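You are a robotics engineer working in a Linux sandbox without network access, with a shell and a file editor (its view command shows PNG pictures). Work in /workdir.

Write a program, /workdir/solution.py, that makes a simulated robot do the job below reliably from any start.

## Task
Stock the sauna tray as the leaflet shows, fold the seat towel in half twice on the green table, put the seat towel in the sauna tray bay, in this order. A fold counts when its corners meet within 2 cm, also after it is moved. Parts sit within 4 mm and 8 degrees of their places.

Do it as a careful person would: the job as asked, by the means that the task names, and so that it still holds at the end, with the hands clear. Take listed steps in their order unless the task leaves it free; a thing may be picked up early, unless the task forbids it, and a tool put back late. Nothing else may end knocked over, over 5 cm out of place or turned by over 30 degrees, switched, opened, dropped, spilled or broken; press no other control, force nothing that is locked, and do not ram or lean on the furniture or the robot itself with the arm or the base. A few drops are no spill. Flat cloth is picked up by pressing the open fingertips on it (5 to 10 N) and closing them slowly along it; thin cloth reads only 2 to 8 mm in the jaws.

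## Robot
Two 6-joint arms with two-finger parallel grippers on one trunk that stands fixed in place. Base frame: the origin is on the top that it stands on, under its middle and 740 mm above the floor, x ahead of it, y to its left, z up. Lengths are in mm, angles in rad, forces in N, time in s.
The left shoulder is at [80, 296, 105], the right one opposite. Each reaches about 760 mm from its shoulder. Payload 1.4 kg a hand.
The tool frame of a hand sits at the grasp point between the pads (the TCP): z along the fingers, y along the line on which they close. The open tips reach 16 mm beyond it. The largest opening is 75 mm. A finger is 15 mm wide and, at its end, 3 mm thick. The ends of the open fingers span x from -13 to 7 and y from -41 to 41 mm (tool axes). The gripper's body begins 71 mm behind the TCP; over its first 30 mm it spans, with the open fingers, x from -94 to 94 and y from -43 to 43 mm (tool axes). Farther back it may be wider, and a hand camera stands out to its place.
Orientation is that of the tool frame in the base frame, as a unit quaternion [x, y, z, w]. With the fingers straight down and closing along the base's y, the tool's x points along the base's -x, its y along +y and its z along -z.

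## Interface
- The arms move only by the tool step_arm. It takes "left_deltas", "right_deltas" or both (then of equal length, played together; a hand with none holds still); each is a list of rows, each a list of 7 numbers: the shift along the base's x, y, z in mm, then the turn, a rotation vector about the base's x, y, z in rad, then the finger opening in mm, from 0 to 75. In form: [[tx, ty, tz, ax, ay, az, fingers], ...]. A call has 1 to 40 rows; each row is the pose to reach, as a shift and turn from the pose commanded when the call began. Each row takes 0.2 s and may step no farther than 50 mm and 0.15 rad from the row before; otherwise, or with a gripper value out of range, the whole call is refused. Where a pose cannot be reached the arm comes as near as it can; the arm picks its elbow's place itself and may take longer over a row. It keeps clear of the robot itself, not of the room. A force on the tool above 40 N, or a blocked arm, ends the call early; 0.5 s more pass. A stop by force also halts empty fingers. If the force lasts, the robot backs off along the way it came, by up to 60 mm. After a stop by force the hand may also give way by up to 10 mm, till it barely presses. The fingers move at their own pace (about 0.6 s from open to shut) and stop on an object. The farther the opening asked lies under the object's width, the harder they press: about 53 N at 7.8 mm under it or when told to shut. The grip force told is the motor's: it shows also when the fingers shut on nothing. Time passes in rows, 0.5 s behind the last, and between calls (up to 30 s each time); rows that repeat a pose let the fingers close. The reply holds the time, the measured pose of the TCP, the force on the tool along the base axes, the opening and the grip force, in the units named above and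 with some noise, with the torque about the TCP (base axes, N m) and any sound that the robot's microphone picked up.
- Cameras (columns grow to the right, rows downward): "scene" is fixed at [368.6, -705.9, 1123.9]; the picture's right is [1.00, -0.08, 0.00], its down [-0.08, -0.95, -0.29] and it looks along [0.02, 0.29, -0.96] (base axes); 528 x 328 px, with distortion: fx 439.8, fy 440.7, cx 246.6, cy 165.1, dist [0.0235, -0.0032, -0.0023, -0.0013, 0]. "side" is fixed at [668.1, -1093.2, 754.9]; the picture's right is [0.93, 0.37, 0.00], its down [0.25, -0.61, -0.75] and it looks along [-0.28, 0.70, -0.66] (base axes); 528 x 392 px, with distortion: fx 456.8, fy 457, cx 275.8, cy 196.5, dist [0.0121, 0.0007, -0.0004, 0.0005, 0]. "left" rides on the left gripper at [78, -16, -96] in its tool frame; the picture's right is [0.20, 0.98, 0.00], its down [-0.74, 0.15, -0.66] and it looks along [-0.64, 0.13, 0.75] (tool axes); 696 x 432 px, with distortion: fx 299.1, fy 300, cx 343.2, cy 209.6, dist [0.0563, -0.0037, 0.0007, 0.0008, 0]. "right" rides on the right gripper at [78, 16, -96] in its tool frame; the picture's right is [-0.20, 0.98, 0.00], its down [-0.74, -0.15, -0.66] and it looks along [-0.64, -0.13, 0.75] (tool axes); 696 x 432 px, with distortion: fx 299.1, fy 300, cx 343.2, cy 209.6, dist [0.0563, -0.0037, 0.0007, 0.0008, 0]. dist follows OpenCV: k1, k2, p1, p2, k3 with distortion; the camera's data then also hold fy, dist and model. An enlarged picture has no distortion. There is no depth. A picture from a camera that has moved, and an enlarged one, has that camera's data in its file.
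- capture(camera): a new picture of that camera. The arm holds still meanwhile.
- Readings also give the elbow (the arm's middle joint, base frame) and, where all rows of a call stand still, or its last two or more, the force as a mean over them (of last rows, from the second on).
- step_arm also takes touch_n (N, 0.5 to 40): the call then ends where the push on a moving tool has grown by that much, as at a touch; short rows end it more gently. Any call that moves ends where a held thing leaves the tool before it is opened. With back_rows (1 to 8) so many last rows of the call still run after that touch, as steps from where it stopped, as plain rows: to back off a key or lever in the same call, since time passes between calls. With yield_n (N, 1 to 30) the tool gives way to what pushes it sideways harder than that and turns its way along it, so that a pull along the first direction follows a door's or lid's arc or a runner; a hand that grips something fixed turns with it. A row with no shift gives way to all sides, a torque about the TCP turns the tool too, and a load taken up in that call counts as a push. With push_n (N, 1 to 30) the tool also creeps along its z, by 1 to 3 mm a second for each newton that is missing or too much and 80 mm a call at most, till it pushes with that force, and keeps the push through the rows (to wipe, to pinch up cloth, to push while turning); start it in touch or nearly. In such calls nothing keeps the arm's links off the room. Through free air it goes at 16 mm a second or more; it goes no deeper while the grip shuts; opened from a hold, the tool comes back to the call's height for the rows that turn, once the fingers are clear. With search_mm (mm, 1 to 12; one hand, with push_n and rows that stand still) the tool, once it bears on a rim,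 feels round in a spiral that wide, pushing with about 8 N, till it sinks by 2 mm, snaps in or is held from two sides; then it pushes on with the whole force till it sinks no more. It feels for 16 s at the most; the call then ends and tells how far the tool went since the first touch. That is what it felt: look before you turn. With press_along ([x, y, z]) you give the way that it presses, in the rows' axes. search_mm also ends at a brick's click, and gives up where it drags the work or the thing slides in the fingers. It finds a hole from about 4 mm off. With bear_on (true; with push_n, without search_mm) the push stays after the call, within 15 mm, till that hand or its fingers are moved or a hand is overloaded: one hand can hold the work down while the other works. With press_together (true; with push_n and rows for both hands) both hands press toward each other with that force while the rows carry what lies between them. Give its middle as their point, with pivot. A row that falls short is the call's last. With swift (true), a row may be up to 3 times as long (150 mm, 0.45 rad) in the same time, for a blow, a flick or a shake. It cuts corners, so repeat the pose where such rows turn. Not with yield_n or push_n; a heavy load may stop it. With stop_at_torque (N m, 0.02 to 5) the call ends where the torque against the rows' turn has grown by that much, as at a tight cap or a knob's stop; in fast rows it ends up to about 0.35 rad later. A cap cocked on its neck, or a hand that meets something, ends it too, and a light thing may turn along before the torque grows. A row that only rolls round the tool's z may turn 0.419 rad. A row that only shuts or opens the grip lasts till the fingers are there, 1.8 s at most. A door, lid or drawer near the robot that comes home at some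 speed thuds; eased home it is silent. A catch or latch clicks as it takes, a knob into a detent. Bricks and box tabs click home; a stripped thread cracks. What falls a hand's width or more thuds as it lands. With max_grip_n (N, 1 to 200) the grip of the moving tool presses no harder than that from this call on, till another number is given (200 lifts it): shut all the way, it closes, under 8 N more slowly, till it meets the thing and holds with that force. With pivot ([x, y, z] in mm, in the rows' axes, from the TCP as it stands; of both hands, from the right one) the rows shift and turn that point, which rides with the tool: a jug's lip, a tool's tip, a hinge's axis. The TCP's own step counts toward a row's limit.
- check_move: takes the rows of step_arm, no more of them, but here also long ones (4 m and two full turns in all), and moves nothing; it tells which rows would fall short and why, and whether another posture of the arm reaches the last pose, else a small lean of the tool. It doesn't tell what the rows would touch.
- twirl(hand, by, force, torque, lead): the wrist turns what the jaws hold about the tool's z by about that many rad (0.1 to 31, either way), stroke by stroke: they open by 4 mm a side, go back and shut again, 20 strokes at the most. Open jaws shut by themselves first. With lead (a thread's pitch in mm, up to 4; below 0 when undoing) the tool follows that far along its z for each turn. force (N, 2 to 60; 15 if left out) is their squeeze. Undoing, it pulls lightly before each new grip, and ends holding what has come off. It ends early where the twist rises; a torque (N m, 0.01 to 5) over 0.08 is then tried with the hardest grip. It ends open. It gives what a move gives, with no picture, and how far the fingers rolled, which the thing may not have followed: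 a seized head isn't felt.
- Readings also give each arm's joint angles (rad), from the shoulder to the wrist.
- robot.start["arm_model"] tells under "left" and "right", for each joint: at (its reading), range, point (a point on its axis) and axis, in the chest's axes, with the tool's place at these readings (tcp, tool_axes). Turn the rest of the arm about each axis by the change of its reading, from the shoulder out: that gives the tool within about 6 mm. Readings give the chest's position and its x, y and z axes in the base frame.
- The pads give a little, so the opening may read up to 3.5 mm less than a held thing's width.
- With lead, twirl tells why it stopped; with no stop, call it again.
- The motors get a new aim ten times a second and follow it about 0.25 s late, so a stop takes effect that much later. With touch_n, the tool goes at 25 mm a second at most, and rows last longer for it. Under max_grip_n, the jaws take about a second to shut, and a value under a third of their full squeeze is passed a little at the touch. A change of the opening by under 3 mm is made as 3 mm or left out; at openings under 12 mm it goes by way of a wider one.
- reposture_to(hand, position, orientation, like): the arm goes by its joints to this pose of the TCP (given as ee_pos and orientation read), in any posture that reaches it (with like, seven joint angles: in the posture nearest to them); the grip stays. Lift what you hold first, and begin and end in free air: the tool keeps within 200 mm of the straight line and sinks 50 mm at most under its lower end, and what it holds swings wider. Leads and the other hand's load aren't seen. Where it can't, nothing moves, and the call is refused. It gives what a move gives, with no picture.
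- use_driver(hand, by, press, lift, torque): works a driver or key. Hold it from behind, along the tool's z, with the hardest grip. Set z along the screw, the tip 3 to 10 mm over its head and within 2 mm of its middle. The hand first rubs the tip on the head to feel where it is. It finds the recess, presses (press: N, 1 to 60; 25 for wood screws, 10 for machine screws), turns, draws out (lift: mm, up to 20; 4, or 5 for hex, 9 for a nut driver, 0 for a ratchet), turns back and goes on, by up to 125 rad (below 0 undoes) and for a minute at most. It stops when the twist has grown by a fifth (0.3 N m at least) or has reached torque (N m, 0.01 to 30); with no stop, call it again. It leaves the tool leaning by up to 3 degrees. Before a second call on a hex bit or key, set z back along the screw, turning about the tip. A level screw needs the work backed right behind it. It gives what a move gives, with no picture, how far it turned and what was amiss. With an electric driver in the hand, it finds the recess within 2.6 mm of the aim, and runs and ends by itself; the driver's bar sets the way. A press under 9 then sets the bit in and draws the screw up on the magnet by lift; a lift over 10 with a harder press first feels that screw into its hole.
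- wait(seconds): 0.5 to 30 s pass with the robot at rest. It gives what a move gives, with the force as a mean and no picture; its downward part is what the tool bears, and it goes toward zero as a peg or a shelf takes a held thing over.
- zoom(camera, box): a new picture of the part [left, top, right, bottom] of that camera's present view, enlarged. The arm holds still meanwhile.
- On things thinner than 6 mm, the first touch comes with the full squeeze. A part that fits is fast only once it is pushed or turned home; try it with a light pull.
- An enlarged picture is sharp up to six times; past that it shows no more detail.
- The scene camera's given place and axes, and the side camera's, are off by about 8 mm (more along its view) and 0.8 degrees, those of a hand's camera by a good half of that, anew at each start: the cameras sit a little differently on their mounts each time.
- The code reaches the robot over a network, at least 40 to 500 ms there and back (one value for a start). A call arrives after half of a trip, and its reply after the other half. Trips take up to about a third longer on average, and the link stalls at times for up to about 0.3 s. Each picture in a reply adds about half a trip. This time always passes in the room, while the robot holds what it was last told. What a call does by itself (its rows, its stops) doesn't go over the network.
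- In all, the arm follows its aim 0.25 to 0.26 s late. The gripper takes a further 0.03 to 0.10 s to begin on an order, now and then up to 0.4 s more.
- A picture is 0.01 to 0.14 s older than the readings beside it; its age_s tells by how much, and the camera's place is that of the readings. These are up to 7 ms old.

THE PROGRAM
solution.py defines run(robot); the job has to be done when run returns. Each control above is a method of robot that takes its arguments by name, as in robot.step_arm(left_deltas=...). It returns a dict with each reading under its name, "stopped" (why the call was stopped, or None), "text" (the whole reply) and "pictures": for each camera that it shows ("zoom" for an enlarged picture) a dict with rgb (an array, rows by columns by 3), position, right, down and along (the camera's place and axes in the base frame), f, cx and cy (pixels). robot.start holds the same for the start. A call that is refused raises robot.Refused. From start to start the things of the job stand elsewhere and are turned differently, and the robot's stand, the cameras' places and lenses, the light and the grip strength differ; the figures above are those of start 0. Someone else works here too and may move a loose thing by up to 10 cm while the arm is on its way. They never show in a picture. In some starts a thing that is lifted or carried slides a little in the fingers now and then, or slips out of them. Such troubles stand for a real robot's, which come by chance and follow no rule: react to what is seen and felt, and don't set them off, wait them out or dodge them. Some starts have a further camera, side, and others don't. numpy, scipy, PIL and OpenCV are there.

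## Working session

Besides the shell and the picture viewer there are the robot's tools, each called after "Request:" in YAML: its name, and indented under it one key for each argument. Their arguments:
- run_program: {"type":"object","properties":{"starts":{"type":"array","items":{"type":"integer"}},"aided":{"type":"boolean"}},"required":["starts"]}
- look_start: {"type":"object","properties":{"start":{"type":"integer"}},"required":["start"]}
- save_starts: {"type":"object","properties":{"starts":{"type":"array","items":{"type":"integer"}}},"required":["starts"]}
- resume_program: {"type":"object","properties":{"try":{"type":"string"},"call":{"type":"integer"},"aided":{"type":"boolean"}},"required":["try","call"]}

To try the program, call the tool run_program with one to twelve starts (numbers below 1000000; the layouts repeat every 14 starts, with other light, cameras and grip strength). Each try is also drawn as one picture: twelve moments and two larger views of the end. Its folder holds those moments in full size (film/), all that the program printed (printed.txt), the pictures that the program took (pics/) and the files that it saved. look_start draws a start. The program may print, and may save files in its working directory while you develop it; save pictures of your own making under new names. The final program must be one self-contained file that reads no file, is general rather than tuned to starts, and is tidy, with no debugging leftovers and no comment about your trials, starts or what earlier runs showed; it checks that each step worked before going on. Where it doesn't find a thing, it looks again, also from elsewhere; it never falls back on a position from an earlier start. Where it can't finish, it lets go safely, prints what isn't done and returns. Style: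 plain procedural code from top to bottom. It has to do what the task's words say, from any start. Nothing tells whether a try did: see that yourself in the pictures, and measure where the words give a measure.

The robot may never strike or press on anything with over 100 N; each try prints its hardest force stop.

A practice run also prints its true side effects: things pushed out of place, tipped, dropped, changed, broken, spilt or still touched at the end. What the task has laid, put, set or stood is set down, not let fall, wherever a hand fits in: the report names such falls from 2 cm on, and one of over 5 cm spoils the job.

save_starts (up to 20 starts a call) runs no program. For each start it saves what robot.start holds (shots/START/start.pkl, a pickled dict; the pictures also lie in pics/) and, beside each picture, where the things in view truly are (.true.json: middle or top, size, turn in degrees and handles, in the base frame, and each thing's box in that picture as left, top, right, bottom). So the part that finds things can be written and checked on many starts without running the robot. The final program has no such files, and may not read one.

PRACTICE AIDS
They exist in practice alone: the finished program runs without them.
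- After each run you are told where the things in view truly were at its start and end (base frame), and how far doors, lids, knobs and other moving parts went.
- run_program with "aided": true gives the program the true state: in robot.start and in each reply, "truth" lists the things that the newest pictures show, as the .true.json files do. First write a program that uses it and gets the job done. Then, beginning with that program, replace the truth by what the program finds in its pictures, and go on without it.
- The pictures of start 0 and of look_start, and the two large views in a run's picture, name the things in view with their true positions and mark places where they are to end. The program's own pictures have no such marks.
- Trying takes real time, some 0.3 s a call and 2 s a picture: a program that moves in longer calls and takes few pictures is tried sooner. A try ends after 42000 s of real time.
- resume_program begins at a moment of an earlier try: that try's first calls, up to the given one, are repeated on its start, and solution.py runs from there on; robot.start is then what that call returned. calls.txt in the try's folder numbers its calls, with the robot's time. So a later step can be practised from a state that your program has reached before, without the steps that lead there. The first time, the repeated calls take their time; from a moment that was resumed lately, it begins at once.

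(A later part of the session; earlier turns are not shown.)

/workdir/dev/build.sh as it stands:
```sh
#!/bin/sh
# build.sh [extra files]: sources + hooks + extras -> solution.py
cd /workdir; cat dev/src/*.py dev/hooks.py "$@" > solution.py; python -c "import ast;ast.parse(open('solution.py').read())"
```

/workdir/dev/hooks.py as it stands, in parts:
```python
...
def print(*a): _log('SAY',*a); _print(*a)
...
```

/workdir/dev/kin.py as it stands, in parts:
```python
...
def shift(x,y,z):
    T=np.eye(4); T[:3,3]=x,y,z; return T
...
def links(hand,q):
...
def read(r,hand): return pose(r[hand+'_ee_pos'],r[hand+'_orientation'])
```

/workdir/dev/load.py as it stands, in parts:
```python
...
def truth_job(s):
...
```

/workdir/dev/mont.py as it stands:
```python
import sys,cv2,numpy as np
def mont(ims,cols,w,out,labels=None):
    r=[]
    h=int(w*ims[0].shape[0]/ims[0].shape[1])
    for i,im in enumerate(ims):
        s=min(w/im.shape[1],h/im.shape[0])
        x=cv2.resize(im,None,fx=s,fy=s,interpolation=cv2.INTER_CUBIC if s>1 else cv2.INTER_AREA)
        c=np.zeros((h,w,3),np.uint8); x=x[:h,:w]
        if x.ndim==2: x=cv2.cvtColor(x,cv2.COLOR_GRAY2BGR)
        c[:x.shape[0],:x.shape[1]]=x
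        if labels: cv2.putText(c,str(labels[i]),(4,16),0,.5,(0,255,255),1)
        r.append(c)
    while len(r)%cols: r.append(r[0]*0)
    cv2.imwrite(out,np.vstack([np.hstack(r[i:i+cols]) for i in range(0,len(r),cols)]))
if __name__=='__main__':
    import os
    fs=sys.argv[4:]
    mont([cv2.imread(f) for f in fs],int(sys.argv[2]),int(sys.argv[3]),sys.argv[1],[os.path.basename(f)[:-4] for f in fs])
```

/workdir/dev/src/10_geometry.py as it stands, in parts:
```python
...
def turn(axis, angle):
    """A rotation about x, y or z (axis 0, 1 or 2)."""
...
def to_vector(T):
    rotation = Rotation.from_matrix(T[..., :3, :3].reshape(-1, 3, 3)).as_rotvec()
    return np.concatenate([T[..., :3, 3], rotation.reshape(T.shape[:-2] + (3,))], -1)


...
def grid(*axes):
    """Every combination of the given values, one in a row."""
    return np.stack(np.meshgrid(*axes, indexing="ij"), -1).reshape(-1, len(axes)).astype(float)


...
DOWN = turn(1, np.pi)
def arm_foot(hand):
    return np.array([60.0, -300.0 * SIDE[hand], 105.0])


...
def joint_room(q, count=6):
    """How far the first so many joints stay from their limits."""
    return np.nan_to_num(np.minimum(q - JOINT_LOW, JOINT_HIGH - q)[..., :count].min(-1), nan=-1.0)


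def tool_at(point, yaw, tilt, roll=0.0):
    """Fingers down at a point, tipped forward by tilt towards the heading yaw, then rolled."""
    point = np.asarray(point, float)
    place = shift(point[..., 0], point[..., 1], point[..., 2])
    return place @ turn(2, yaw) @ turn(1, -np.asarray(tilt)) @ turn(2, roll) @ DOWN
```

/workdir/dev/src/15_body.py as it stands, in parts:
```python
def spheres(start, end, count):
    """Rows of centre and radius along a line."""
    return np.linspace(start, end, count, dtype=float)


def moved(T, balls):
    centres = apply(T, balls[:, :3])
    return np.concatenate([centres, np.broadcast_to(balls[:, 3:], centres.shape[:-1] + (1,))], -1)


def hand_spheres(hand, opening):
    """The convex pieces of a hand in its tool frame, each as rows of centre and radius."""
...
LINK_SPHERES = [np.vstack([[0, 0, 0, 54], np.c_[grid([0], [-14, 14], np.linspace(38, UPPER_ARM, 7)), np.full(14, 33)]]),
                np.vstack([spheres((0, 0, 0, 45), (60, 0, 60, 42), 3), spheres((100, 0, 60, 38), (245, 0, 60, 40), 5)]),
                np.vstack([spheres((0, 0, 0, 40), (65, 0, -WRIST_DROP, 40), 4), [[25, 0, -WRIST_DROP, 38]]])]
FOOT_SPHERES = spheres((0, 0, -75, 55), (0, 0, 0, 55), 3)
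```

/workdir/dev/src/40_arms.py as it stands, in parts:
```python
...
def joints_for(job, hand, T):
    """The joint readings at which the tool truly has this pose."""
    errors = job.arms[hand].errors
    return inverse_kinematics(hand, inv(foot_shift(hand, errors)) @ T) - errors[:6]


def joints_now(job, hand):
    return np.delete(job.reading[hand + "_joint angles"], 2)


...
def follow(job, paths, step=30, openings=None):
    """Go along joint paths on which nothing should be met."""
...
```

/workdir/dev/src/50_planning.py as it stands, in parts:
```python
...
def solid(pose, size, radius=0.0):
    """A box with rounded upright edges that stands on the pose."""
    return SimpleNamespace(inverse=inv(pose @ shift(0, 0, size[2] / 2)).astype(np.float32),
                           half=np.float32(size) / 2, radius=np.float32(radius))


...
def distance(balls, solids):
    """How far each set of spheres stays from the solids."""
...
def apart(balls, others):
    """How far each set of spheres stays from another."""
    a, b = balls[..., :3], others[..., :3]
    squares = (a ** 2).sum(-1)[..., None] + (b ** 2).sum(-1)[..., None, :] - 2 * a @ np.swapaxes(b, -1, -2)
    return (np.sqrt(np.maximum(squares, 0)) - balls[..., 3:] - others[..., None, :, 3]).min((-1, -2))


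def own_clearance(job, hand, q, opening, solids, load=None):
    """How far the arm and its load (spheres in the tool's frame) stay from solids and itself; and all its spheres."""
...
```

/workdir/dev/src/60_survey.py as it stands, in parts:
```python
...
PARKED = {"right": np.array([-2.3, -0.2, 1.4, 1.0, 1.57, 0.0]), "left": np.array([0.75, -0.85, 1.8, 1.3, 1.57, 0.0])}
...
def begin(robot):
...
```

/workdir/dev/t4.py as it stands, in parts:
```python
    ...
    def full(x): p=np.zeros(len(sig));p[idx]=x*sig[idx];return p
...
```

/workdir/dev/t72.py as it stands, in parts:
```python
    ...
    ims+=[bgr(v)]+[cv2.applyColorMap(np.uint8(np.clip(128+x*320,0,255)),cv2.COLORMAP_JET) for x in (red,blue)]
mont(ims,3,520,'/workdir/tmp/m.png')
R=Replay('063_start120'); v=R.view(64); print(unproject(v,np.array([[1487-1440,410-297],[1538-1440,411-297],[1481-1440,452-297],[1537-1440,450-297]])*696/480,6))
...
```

```bash
cd /workdir && cat > dev/x2.py <<'E'

def _main(robot):
    job=begin(robot); rng=np.random.default_rng(int(abs(job.scene_pose[0,3])*10)); out=[]
    q=joints_for(job,'right',tool_at([230,-300,175],0,0.1))
    follow(job,{'right':np.array([joints_now(job,'right'),[-1,-0.2,1.4,1.2,1.57,0],q])})
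    follow(job,{'left':np.array([joints_now(job,'left'),PARKED['left']])})
    start=links('right',joints_now(job,'right'))[3]; q0=joints_now(job,'right')
    while len(out)<700:
        r,b,z=rng.uniform(90,260),rng.uniform(-2,2.6),rng.uniform(15,120); o=float(rng.choice([36,58]))
        T=shift(60+r*np.cos(b),-300+r*np.sin(b),z)@turn(2,rng.uniform(-3.2,3.2))@turn(1,-rng.uniform(-0.9,1.5))@DOWN
        q=joints_for(job,'right',T)
        if joint_room(q)<0.05 or abs(q[4]-1.57)>1.25: continue
        d=own_clearance(job,'right',q,o,list(job.fixtures.values()))[0]
        if d<-3: continue
        way=links('right',q0+np.linspace(0,1,7)[1:,None]*(q-q0))[3]
        rows=[[*(P[:3,3]-start[:3,3]),*to_vector(P@inv(start))[3:],o] for P in way]
        try: t=robot.check_move(right_deltas=np.array(rows).tolist())['text']
        except robot.Refused as e: t='REF '+str(e)
        out.append((q,o,t))
    _pk.dump(out,open('self.pkl','wb'))
E
sh dev/build.sh dev/x2.py
```

```text
(no output)
```

Request:
run_program:
  starts: [0,2,3]
  aided: true

```text
start 0: the program ran to its end; ended at 129 s after 706 calls; force stops 0; side effects: none; picture: runs/064_start0/film.png
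truly, at the start (base frame, mm): tar shampoo bottle middle [446.0, -172.0, 57.0], turned 150.0 degrees; lotion bottle middle [362.0, -381.0, 52.0], turned -80.0 degrees; birch scent bottle middle [277.0, -473.0, 49.0], turned 8.0 degrees; sauna honey bottle middle [161.0, -324.0, 40.0], turned -136.0 degrees; tar soap bar middle [194.0, -393.0, 35.0], turned -39.0 degrees; sauna sand timer middle [464.0, -266.0, 9.0], turned -49.0 degrees; nail brush middle [276.0, -357.0, 43.0], turned 11.0 degrees; pumice stone middle [342.0, -276.0, 38.0], turned -110.0 degrees; seat towel middle [214.0, -137.0, 21.0], its own corners [[191.0, -116.0, 3.0], [102.0, -80.0, 6.0], [129.0, -212.0, 8.0], [345.0, -72.0, 3.0]], 27% lying open; green table top [375.0, -191.0, 0.0], turned -45.0 degrees; sauna tray bay top [541.0, -463.0, 5.0], turned -45.0 degrees; sauna tray middle [502.0, -502.0, 15.0], turned -45.0 degrees
truly, at the end (base frame, mm): tar shampoo bottle middle [446.0, -172.0, 57.0], turned 150.0 degrees; lotion bottle middle [362.0, -381.0, 52.0], turned -80.0 degrees; birch scent bottle middle [277.0, -473.0, 49.0], turned 8.0 degrees; sauna honey bottle middle [161.0, -324.0, 40.0], turned -136.0 degrees; tar soap bar middle [194.0, -393.0, 35.0], turned -39.0 degrees; sauna sand timer middle [464.0, -266.0, 9.0], turned -49.0 degrees; nail brush middle [276.0, -357.0, 43.0], turned 11.0 degrees; pumice stone middle [342.0, -276.0, 38.0], turned -110.0 degrees; seat towel middle [214.0, -137.0, 21.0], its own corners [[191.0, -116.0, 3.0], [102.0, -80.0, 6.0], [129.0, -212.0, 8.0], [345.0, -72.0, 3.0]], 27% lying open; green table top [375.0, -191.0, 0.0], turned -45.0 degrees; sauna tray bay top [541.0, -463.0, 5.0], turned -45.0 degrees; sauna tray middle [502.0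, -502.0, 15.0], turned -45.0 degrees
706 t11 END cpu 3 rss 136 0

start 2: the program ran to its end; ended at 182 s after 706 calls; force stops 0; side effects: none; picture: runs/064_start2/film.png
truly, at the start (base frame, mm): tar shampoo bottle middle [453.0, -198.0, 57.0], turned -25.0 degrees; lotion bottle middle [154.0, -330.0, 52.0], turned 131.0 degrees; birch scent bottle middle [250.0, -316.0, 49.0], turned -47.0 degrees; sauna honey bottle middle [179.0, -428.0, 40.0], turned -138.0 degrees; tar soap bar middle [300.0, -375.0, 35.0], turned 103.0 degrees; sauna sand timer middle [482.0, -267.0, 9.0], turned -44.0 degrees; nail brush middle [354.0, -253.0, 43.0], turned -136.0 degrees; pumice stone middle [242.0, -461.0, 38.0], turned 78.0 degrees; seat towel middle [217.0, -139.0, 21.0], its own corners [[182.0, -137.0, 3.0], [99.0, -172.0, 3.0], [236.0, -263.0, 3.0], [270.0, 8.0, 3.0]], 29% lying open; green table top [375.0, -191.0, 0.0], turned -45.0 degrees; sauna tray bay top [541.0, -463.0, 5.0], turned -45.0 degrees; sauna tray middle [502.0, -502.0, 15.0], turned -45.0 degrees
truly, at the end (base frame, mm): tar shampoo bottle middle [453.0, -198.0, 57.0], turned -25.0 degrees; lotion bottle middle [154.0, -330.0, 52.0], turned 131.0 degrees; birch scent bottle middle [250.0, -316.0, 49.0], turned -47.0 degrees; sauna honey bottle middle [179.0, -428.0, 40.0], turned -138.0 degrees; tar soap bar middle [300.0, -375.0, 35.0], turned 103.0 degrees; sauna sand timer middle [482.0, -267.0, 9.0], turned -44.0 degrees; nail brush middle [354.0, -253.0, 43.0], turned -136.0 degrees; pumice stone middle [242.0, -461.0, 38.0], turned 78.0 degrees; seat towel middle [217.0, -139.0, 21.0], its own corners [[182.0, -137.0, 3.0], [99.0, -172.0, 3.0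], [236.0, -263.0, 3.0], [270.0, 8.0, 3.0]], 29% lying open; green table top [375.0, -191.0, 0.0], turned -45.0 degrees; sauna tray bay top [541.0, -463.0, 5.0], turned -45.0 degrees; sauna tray middle [502.0, -502.0, 15.0], turned -45.0 degrees
706 t11 END cpu 3 rss 135 0

start 3: the program ran to its end; ended at 99 s after 706 calls; force stops 0; side effects: none; picture: runs/064_start3/film.png
truly, at the start (base frame, mm): tar shampoo bottle middle [389.0, -237.0, 57.0], turned 175.0 degrees; lotion bottle middle [214.0, -383.0, 52.0], turned 178.0 degrees; birch scent bottle middle [288.0, -411.0, 49.0], turned -101.0 degrees; sauna honey bottle middle [158.0, -332.0, 40.0], turned 169.0 degrees; tar soap bar middle [381.0, -367.0, 35.0], turned 99.0 degrees; sauna sand timer middle [453.0, -283.0, 9.0], turned -45.0 degrees; nail brush middle [314.0, -304.0, 43.0], turned -63.0 degrees; pumice stone middle [256.0, -505.0, 38.0], turned 50.0 degrees; seat towel middle [253.0, -141.0, 22.0], its own corners [[225.0, -122.0, 3.0], [132.0, -112.0, 5.0], [191.0, -238.0, 6.0], [366.0, -44.0, 3.0]], 27% lying open; green table top [375.0, -191.0, 0.0], turned -45.0 degrees; sauna tray bay top [541.0, -463.0, 5.0], turned -45.0 degrees; sauna tray middle [502.0, -502.0, 15.0], turned -45.0 degrees
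truly, at the end (base frame, mm): tar shampoo bottle middle [389.0, -237.0, 57.0], turned 175.0 degrees; lotion bottle middle [214.0, -383.0, 52.0], turned 178.0 degrees; birch scent bottle middle [288.0, -411.0, 49.0], turned -101.0 degrees; sauna honey bottle middle [158.0, -332.0, 40.0], turned 169.0 degrees; tar soap bar middle [381.0, -367.0, 35.0], turned 99.0 degrees; sauna sand timer middle [453.0, -283.0, 9.0], turned -45.0 degrees; nail brush middle [314.0, -304.0, 43.0], turned -63.0 degrees; pumice stone middle [256.0, -505.0, 38.0], turned 50.0 degrees; seat towel middle [253.0, -141.0, 22.0], its own corners [[225.0, -122.0, 3.0], [132.0, -112.0, 5.0], [191.0, -238.0, 6.0], [366.0, -44.0, 3.0]], 27% lying open; green table top [375.0, -191.0, 0.0], turned -45.0 degrees; sauna tray bay top [541.0, -463.0, 5.0], turned -45.0 degrees; sauna tray middle [502.0, -502.0, 15.0], turned -45.0 degrees
706 t10 END cpu 3 rss 135 0
```

```bash
cd /workdir/dev && cat > t74.py <<'E'
from load import *
import re,collections
D=sum((pickle.load(open(f,'rb')) for f in glob.glob('/workdir/runs/064_*/self.pkl')),[])
c=collections.Counter(re.sub(r'[-\d.]+','#',t)[:330] for q,o,t in D)
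for k,v in c.most_common(9): print(v,k)
print([t for q,o,t in D if 'body' in t][:2])
E
python t74.py
```

```text
1615 every row is in reach
116 right hand would fall short: row # (row #: the arm would meet the robot's body; short by # mm and # rad; no clear posture reaches the last pose from here; it does with the tool turned by [#, #, #] rad about the base axes)
68 right hand would fall short: row # (row #: joint # at its end (# is at the shoulder); short by # mm and # rad; another posture of the arm reaches the last pose)
57 right hand would fall short: row #, # (row #: the arm would meet the robot's body; short by # mm and # rad; another posture of the arm reaches the last pose)
51 right hand would fall short: row #, #, # (row #: the arm would meet the robot's body; short by # mm and # rad; another posture of the arm reaches the last pose)
40 right hand would fall short: row #, # (row #: the arm would meet the robot's body; short by # mm and # rad; no clear posture reaches the last pose from here)
38 right hand would fall short: row # (row #: the arm would meet the robot's body; short by # mm and # rad; no clear posture reaches the last pose from here)
34 right hand would fall short: row # (row #: the arm would meet the robot's body; short by # mm and # rad; another posture of the arm reaches the last pose)
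25 right hand would fall short: row #, # (row #: the arm would meet the robot's body; short by # mm and # rad; no clear posture reaches the last pose from here; it does with the tool turned by [#, #, #] rad about the base axes)
["right hand would fall short: row 6 (row 6: the arm would meet the robot's body; short by 16.0 mm and 2.269 rad; another posture of the arm reaches the last pose)", "right hand would fall short: row 5, 6 (row 5: the arm would meet the robot's body; short by 9.0 mm and 0.052 rad; no clear posture reaches the last pose from here)"]
```

```bash
cd /workdir/dev && cat > t74.py <<'E'
from load import *
import re,collections
D=sum((pickle.load(open(f,'rb')) for f in glob.glob('/workdir/runs/064_*/self.pkl')),[])
job=truth_job(0)
D=[(q,o,('body' in t and 'no clear' in t) or "row 6 (row 6: the arm would" in t) for q,o,t in D if 'every row' in t or 'no clear' in t or "row 6 (row 6: the arm would" in t]
D+=[(np.delete(q,2),o,True) for q,o in (([-1.539, -0.538, 0.0, 2.573, 1.018, 0.642, -1.464],57),([2.049, -0.469, 0.0, 2.381, 1.281, 1.524, -1.21],34),([2.445, 0.143, 0.0, 2.232, 1.342, 1.885, -0.576],34),([1.576, -0.429, 0.0, 2.546, 1.007, 1.117, -1.391],34))]
Q=np.array([d[0] for d in D]); bad=np.array([d[2] for d in D])
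up,fo,wr,tool=links('right',Q)
H=np.array([moved(T,np.vstack(hand_spheres('right',d[1]))) for T,d in zip(tool,D)])
A=np.concatenate([H,moved(fo,LINK_SPHERES[1]),moved(wr,LINK_SPHERES[2])],1)
own=np.array([own_clearance(job,'right',q,o,list(job.fixtures.values()))[0] for q,o,_ in D])
bar=distance(A,[solid(shift(0,0,105),(0.1,600,0.1))])
bar2=np.array([apart(a,spheres((0,0,105,0),(80,-296,105,0),30)) for a in A])
import matplotlib; matplotlib.use('Agg'); import matplotlib.pyplot as P
f,ax=P.subplots(1,3,figsize=(15,5))
for a,(x,y) in zip(ax,[(tool[:,0,3],tool[:,1,3]),(own,bar),(own,bar2)]):
    a.scatter(x[~bad],y[~bad],3,'g'); a.scatter(x[bad],y[bad],5,'r'); a.scatter(x[-4:],y[-4:],25,'k'); a.grid()
P.tight_layout();P.savefig('/workdir/tmp/m.png',dpi=90)
E
python t74.py
```

```text
Traceback (most recent call last):
  File "/workdir/dev/t74.py", line 14, in <module>
    import matplotlib; matplotlib.use('Agg'); import matplotlib.pyplot as P
    ^^^^^^^^^^^^^^^^^
ModuleNotFoundError: No module named 'matplotlib'
```

View /workdir/tmp/m.png

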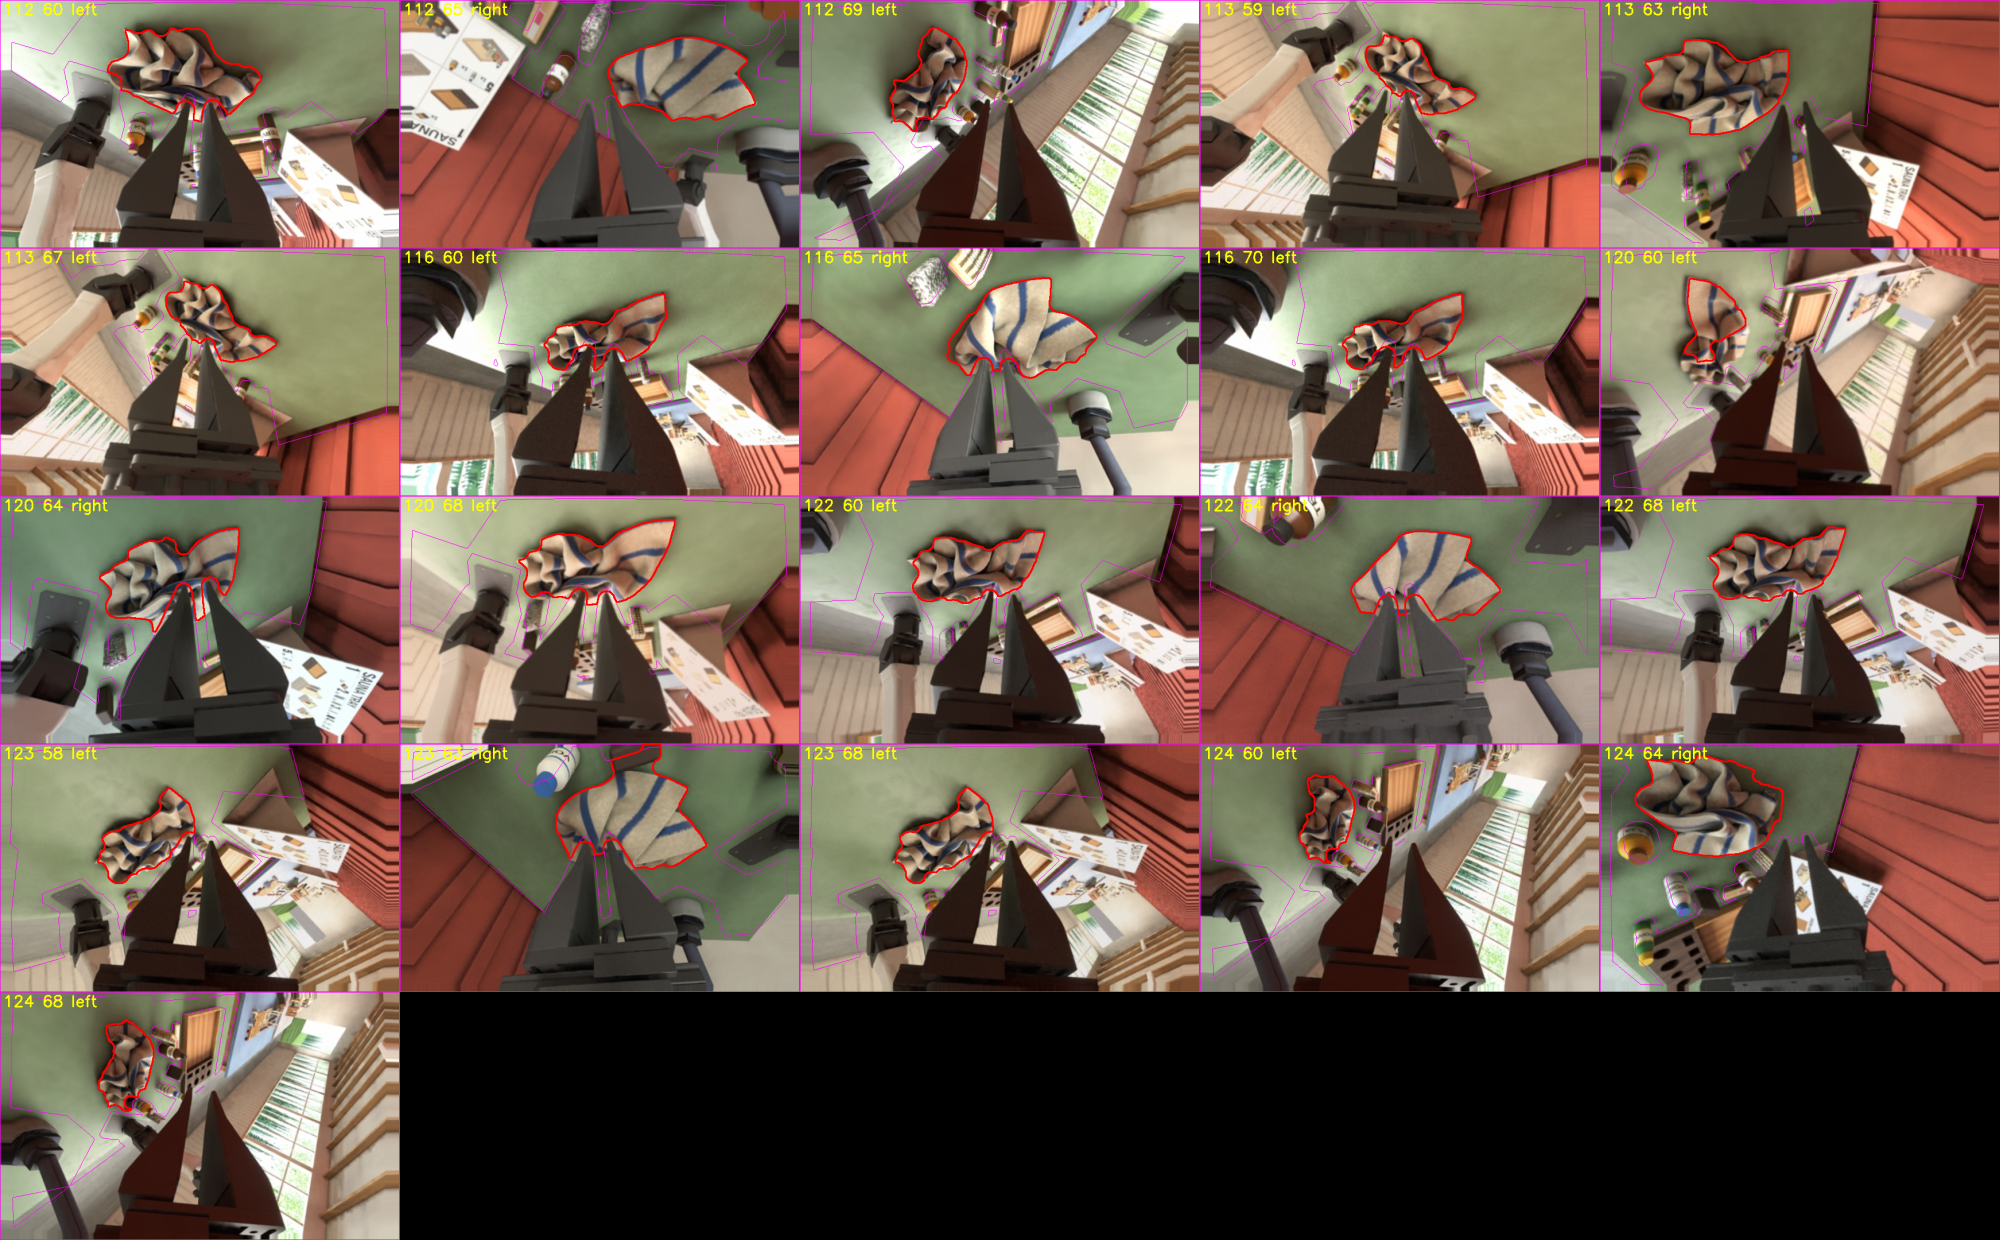

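```bash
cd /workdir/dev && python - <<'E'
s=open('t74.py').read(); s=s[:s.index('import matplotlib')]+'''
def sc(x,y):
    im=np.full((420,420,3),255,np.uint8); lo=np.array([x.min(),y.min()]); k=400/np.array([np.ptp(x),np.ptp(y)])
    for i,(p,b) in enumerate(zip((np.c_[x,y]-lo)*k+10,bad)): cv2.circle(im,(int(p[0]),420-int(p[1])),4 if i>=len(x)-4 else 2 if b else 1,(0,0,0) if i>=len(x)-4 else (0,0,255) if b else (0,160,0),-1)
    cv2.putText(im,'%.1f..%.1f, %.1f..%.1f'%(x.min(),x.max(),y.min(),y.max()),(5,12),0,.45,0); return im
if __name__=='__main__': cv2.imwrite('/workdir/tmp/m.png',np.hstack([sc(tool[:,0,3],tool[:,1,3]),sc(own,bar),sc(Q[:,3],Q[:,4])]))
'''
open('t74.py','w').write(s)
E
python t74.py
```

```text
(no output)
```

View /workdir/tmp/m.png

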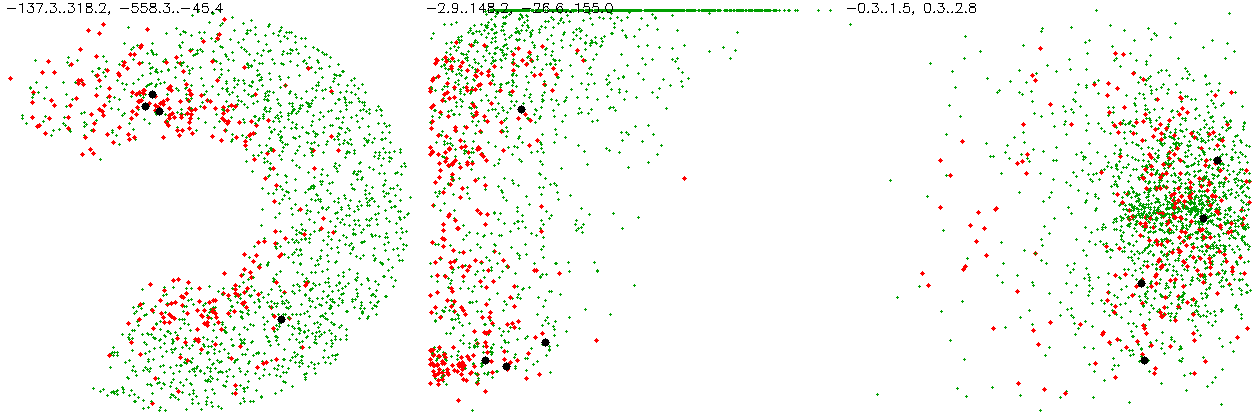

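```bash
cd /workdir/dev && cat > t75.py <<'E'
from t74 import *
foot=shift(60,-300,0)
base=moved(up,LINK_SPHERES[0])
d_up=np.array([apart(h,b[LINK_SPHERES[0][:,2]<180]) for h,b in zip(H,base)]); d_ft=apart(H,moved(shift(*arm_foot('right')),FOOT_SPHERES)[None]); d_tr=distance(A,list(job.fixtures.values()))
res=[]
for w in (72,90,110):
  for L in (200,230):
    for h in (10,25,40,55,70,85):
        d=distance(H,[solid(foot,(w,L,h))]); m=(d_up>20)&(d_tr>20)&(d_ft>12)
        for t in (0,5,10,15,20,25,30): res.append((int(((d<t)&~bad&m).sum()+2*((d>=t)&bad&m).sum()),int(((d<t)&~bad&m).sum()),int(((d>=t)&bad&m).sum()),w,L,h,t))
print(bad.sum(),(bad&m).sum(),sorted(res)[:6])
_,_,_,w,L,h,t=sorted(res)[0]; d=distance(H,[solid(foot,(w,L,h))])-t
for nm,x,m in (('up',d_up,(d>5)&(d_tr>25)&(d_ft>12)),('ft',d_ft,(d>5)&(d_tr>25)&(d_up>20)),('tr',d_tr,(d>5)&(d_up>20)&(d_ft>12)),('plate',d,(d_up>20)&(d_tr>20)&(d_ft>12))):
    print(nm,[ '%d:%d/%d'%(a,(bad&m&(x>=a)&(x<a+5)).sum(),(m&(x>=a)&(x<a+5)).sum()) for a in range(-15,45,5)])
print(np.c_[d,d_up,d_ft,d_tr][-4:])
r=bad&(d>5)&(d_up>12)&(d_tr>20); print(np.c_[Q,tool[:,:3,3],d,d_up,d_ft,d_tr][r][:25].round(1))
E
python t75.py
```

```text
287 78 [(62, 18, 22, 72, 230, 70, 0), (62, 20, 21, 72, 230, 55, 5), (71, 35, 18, 72, 230, 70, 5), (73, 33, 20, 90, 230, 70, 0), (76, 8, 34, 72, 230, 55, 0), (76, 30, 23, 72, 230, 40, 10)]
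up ['-15:0/0', '-10:0/0', '-5:4/8', '0:12/48', '5:10/61', '10:1/51', '15:2/57', '20:1/68', '25:2/75', '30:2/59', '35:1/59', '40:3/76']
ft ['-15:0/0', '-10:0/0', '-5:0/0', '0:0/0', '5:0/0', '10:0/0', '15:0/0', '20:0/2', '25:0/1', '30:1/20', '35:0/38', '40:0/58']
tr ['-15:0/0', '-10:0/0', '-5:4/15', '0:2/13', '5:4/17', '10:3/16', '15:5/14', '20:1/13', '25:6/19', '30:0/20', '35:3/19', '40:1/23']
plate ['-15:13/14', '-10:10/13', '-5:14/28', '0:4/21', '5:2/39', '10:1/37', '15:1/41', '20:0/38', '25:1/50', '30:1/43', '35:1/55', '40:2/65']
[[-15.49  33.63  47.67 118.18]
 [-10.74  20.    37.8   47.41]
 [ -4.91  42.7   59.9   64.69]
 [ -4.71  27.91  46.83  31.76]]
[[   2.1   -0.1    2.     1.3    1.6   -0.6  -12.6 -127.9  101.4   52.1   59.8   96.5   25.1]
 [   2.3   -0.6    2.4    0.5    1.3   -0.3 -137.3 -132.4  117.    55.4   30.3   48.8   85.8]
 [   2.4   -0.3    2.1    1.2    1.4   -0.9  -90.  -159.9  117.1  110.7   95.3  108.1  104.1]
 [  -2.2    0.1    2.4    1.     1.     0.9   81.2 -479.4   31.3    6.4   57.    68.3  155. ]
 [   2.1   -0.2    2.2    1.2    1.6    2.   -86.4 -124.7   79.4   72.1   86.4  105.    29.1]
 [   1.9   -0.6    2.4    1.1    0.6   -1.3 -106.5 -194.1  118.7   12.3   28.4   47.2   40. ]
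 [   2.4   -0.5    2.4    0.9    1.2   -1.   -96.8 -202.5   63.5   32.2   32.7   47.5  110.6]
 [  -2.5   -0.3    2.3    1.4    1.2    0.9   35.7 -432.8  104.3   17.1   18.4   34.2  155. ]
 [   2.1   -0.2    2.3    1.1    0.7   -1.7 -111.4 -181.4   69.5   48.4   71.4   89.    25.2]
 [   2.2   -0.4    2.4    0.9    1.4   -0.7  -59.5 -138.3   51.2   37.5   29.6   45.2   39.3]
 [   1.3    0.4    2.1    1.4    1.8   -0.2  135.6 -204.7   40.9    6.9   17.4   42.3   58.9]
 [   2.4   -0.3    2.3    1.4    2.    -1.1   47.  -146.7  107.2   27.9   36.1   53.7   70.1]
 [   2.1   -0.2    2.     1.3    1.6    0.1  -38.3 -153.7  117.4   60.8   42.7   86.3   37. ]
 [   1.3    0.3    2.2    1.2    1.2    0.5   27.9 -154.5   32.8    5.1   63.4   68.7   37.3]
 [   2.2    0.2    1.8    1.4    1.6   -0.4  -56.9  -95.2  101.7  109.6   73.6  133.5   26.4]
 [   2.1   -0.2    2.1    1.1    1.6   -0.1  -37.4 -127.5   92.7   78.3   41.2   54.4   29.1]
 [   2.4   -0.5    2.5    1.     1.4   -0.9  -42.6 -198.5   40.5   41.8   22.    31.8   94.8]
 [   1.7   -0.5    2.3    1.4    0.8   -1.7  -44.8 -178.   119.6   49.6   40.4   54.5   29.1]
 [   2.2    0.3    2.1    1.5    1.5    0.1  -18.9 -214.2   66.    17.2   22.4   43.1   24.3]
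 [   2.6   -0.3    2.2    1.4    1.9   -1.1  -24.5 -155.4  108.8   42.2   62.2   78.8   79.4]]
```

```bash
cd /workdir && grep -v -E "  step|  locate| fit" runs/061_start117/log.txt | cut -c1-150 | head -40; grep "locate.*nail" runs/061_start117/log.txt | head -14 | cut -c1-150; echo; grep -v -E "  step|  locate| fit" runs/061_start120/log.txt | cut -c1-150 | head -40;
```

```text
5 t7 SURVEY
8 t7 FIND_PARTS scene
64 t7 CALIBRATE
82 t83 STOCK pumice stone
82 t83 LOOK_OVER pumice stone
94 t90 FIND_PARTS scene
119 t113 FIND_PARTS right
133 t121 PLAN pumice stone pocket 15 t0 h59 w20
133 t121 TAKE
140 t131   held 140 pumice stone moved 0.0 0.0 0.0 | 0.0 -0.0 0.0 err 1.0 1.5 -1.9
140 t131 INSERT
142 t137   held 142 pumice stone moved 0.0 0.0 0.0 | 0.0 -0.0 0.0 err 2.4 -0.2 -1.0
144 t141  tray -1.6 0.1 0.2 foot 3.4 -3.3 15.0 tilt -9.1 -5.6 0.0
148 t150 TIP pumice stone -1.0 1.0 depth 24.2 dz 0.8 4 -4 -0 F-1*|-0 -2 7 F-1|-1 -1 13 F-0|-1 -1 24 F-1*
148 t150 LET_GO
152 t154 seated pumice stone 2.07 1.13
152 t154 STOCK nail brush
152 t154 LOOK_OVER nail brush
154 t157 FIND_PARTS right
177 t172 FIND_PARTS scene
202 t194 FIND_PARTS right
215 t204 FIND_PARTS right
228 t214 FIND_PARTS right
241 t223 FIND_PARTS right
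254 t232 FIND_PARTS right
267 t242 FIND_PARTS right
280 t252 FIND_PARTS right
293 t262 FIND_PARTS right
306 t271 FIND_PARTS right
319 t282 FIND_PARTS right
332 t294 FIND_PARTS right
345 t306 FIND_PARTS right
357 t317 seated nail brush 0.17 0.43
357 t317 SAY Trying again: the nail brush is not to be seen.
357 t317 RECOVER nail brush
368 t324 FIND_PARTS scene
393 t346 FIND_PARTS right
405 t346 LOOK_OVER nail brush
407 t356 FIND_PARTS right
430 t371 FIND_PARTS scene
49 t7   locate 49 scene nail brush col 0.35 share 0.18 moved 0.3 0.1 -2.3 | 0.0 -1.2 0.0 err 428.1 -16.9 -30.9
49 t7   locate 49 scene nail brush col 0.33 share 0.20 moved 3.1 -0.0 -1.1 | -0.0 -1.9 -0.0 err 428.5 -16.7 -31.0
49 t7   locate 49 scene nail brush col 0.30 share 0.20 moved 4.6 0.1 -1.1 | 0.0 -6.7 0.0 err 427.0 -21.0 -31.0
49 t7   locate 49 scene nail brush col 0.29 share 0.20 moved 4.5 0.1 1.4 | -0.0 -6.1 -0.0 err 427.0 -21.4 -30.9
50 t7   locate 50 scene nail brush col 0.35 share 0.20 moved 1.3 0.1 2.8 | -0.0 -0.1 -0.0 err 424.4 -16.1 -30.9
50 t7   locate 50 scene nail brush col 0.31 share 0.17 moved 1.1 0.2 -2.6 | 0.0 -1.6 -0.0 err 424.5 -17.2 -30.9
50 t7   locate 50 scene nail brush col 0.31 share 0.21 moved -1.0 0.1 0.8 | -0.0 -2.2 0.0 err 423.9 -15.9 -30.9
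50 t7   locate 50 scene nail brush col 0.30 share 0.25 moved 7.3 0.0 -1.0 | -0.0 -10.5 -0.0 err 423.2 -12.7 -31.0
51 t7   locate 51 scene nail brush col 0.37 share 0.12 moved -1.1 -1.3 0.0 | -0.0 0.0 -0.9 err -34.1 151.7 -0.5
51 t7   locate 51 scene nail brush col 0.36 share 0.20 moved -0.5 0.2 0.0 | 0.0 -0.0 0.7 err -29.8 150.6 -0.5
51 t7   locate 51 scene nail brush col 0.33 share 0.19 moved -0.3 2.4 0.0 | -0.0 -0.0 -1.9 err -35.5 153.7 -0.5
51 t7   locate 51 scene nail brush col 0.34 share 0.14 moved 0.9 -0.2 -0.0 | -0.0 -0.0 -1.2 err -26.9 153.9 -0.5
52 t7   locate 52 scene nail brush col 0.41 share 0.06 moved -0.8 0.0 0.1 | -0.0 1.8 -0.0 err 122.2 -126.6 -26.0
52 t7   locate 52 scene nail brush col 0.41 share 0.05 moved -1.8 0.0 -0.2 | 0.0 1.7 0.0 err 122.1 -126.5 -26.0

6 t9 SURVEY
9 t9 FIND_PARTS scene
58 t9 CALIBRATE
76 t75 STOCK pumice stone
76 t75 LOOK_OVER pumice stone
87 t83 FIND_PARTS scene
107 t96 FIND_PARTS right
120 t102 FIND_PARTS right
132 t108 FIND_PARTS right
145 t115 FIND_PARTS right
158 t121 FIND_PARTS right
170 t127 FIND_PARTS right
182 t135 FIND_PARTS right
195 t143 FIND_PARTS right
208 t149 SAY Trying again: the hand has no way to take the pumice stone.
208 t149 RECOVER pumice stone
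219 t158 FIND_PARTS scene
239 t171 FIND_PARTS right
252 t177 FIND_PARTS right
265 t183 FIND_PARTS right
278 t190 FIND_PARTS right
290 t196 FIND_PARTS right
302 t203 FIND_PARTS right
314 t212 FIND_PARTS right
327 t220 FIND_PARTS right
339 t220 LOOK_OVER pumice stone
350 t232 FIND_PARTS scene
370 t245 FIND_PARTS right
383 t251 FIND_PARTS right
396 t257 FIND_PARTS right
409 t264 FIND_PARTS right
422 t270 FIND_PARTS right
434 t276 FIND_PARTS right
446 t285 FIND_PARTS right
459 t293 FIND_PARTS right
473 t299 SAY Trying again: the hand has no way to take the pumice stone.
473 t299 RECOVER pumice stone
484 t307 FIND_PARTS scene
504 t321 FIND_PARTS right
517 t327 FIND_PARTS right
```

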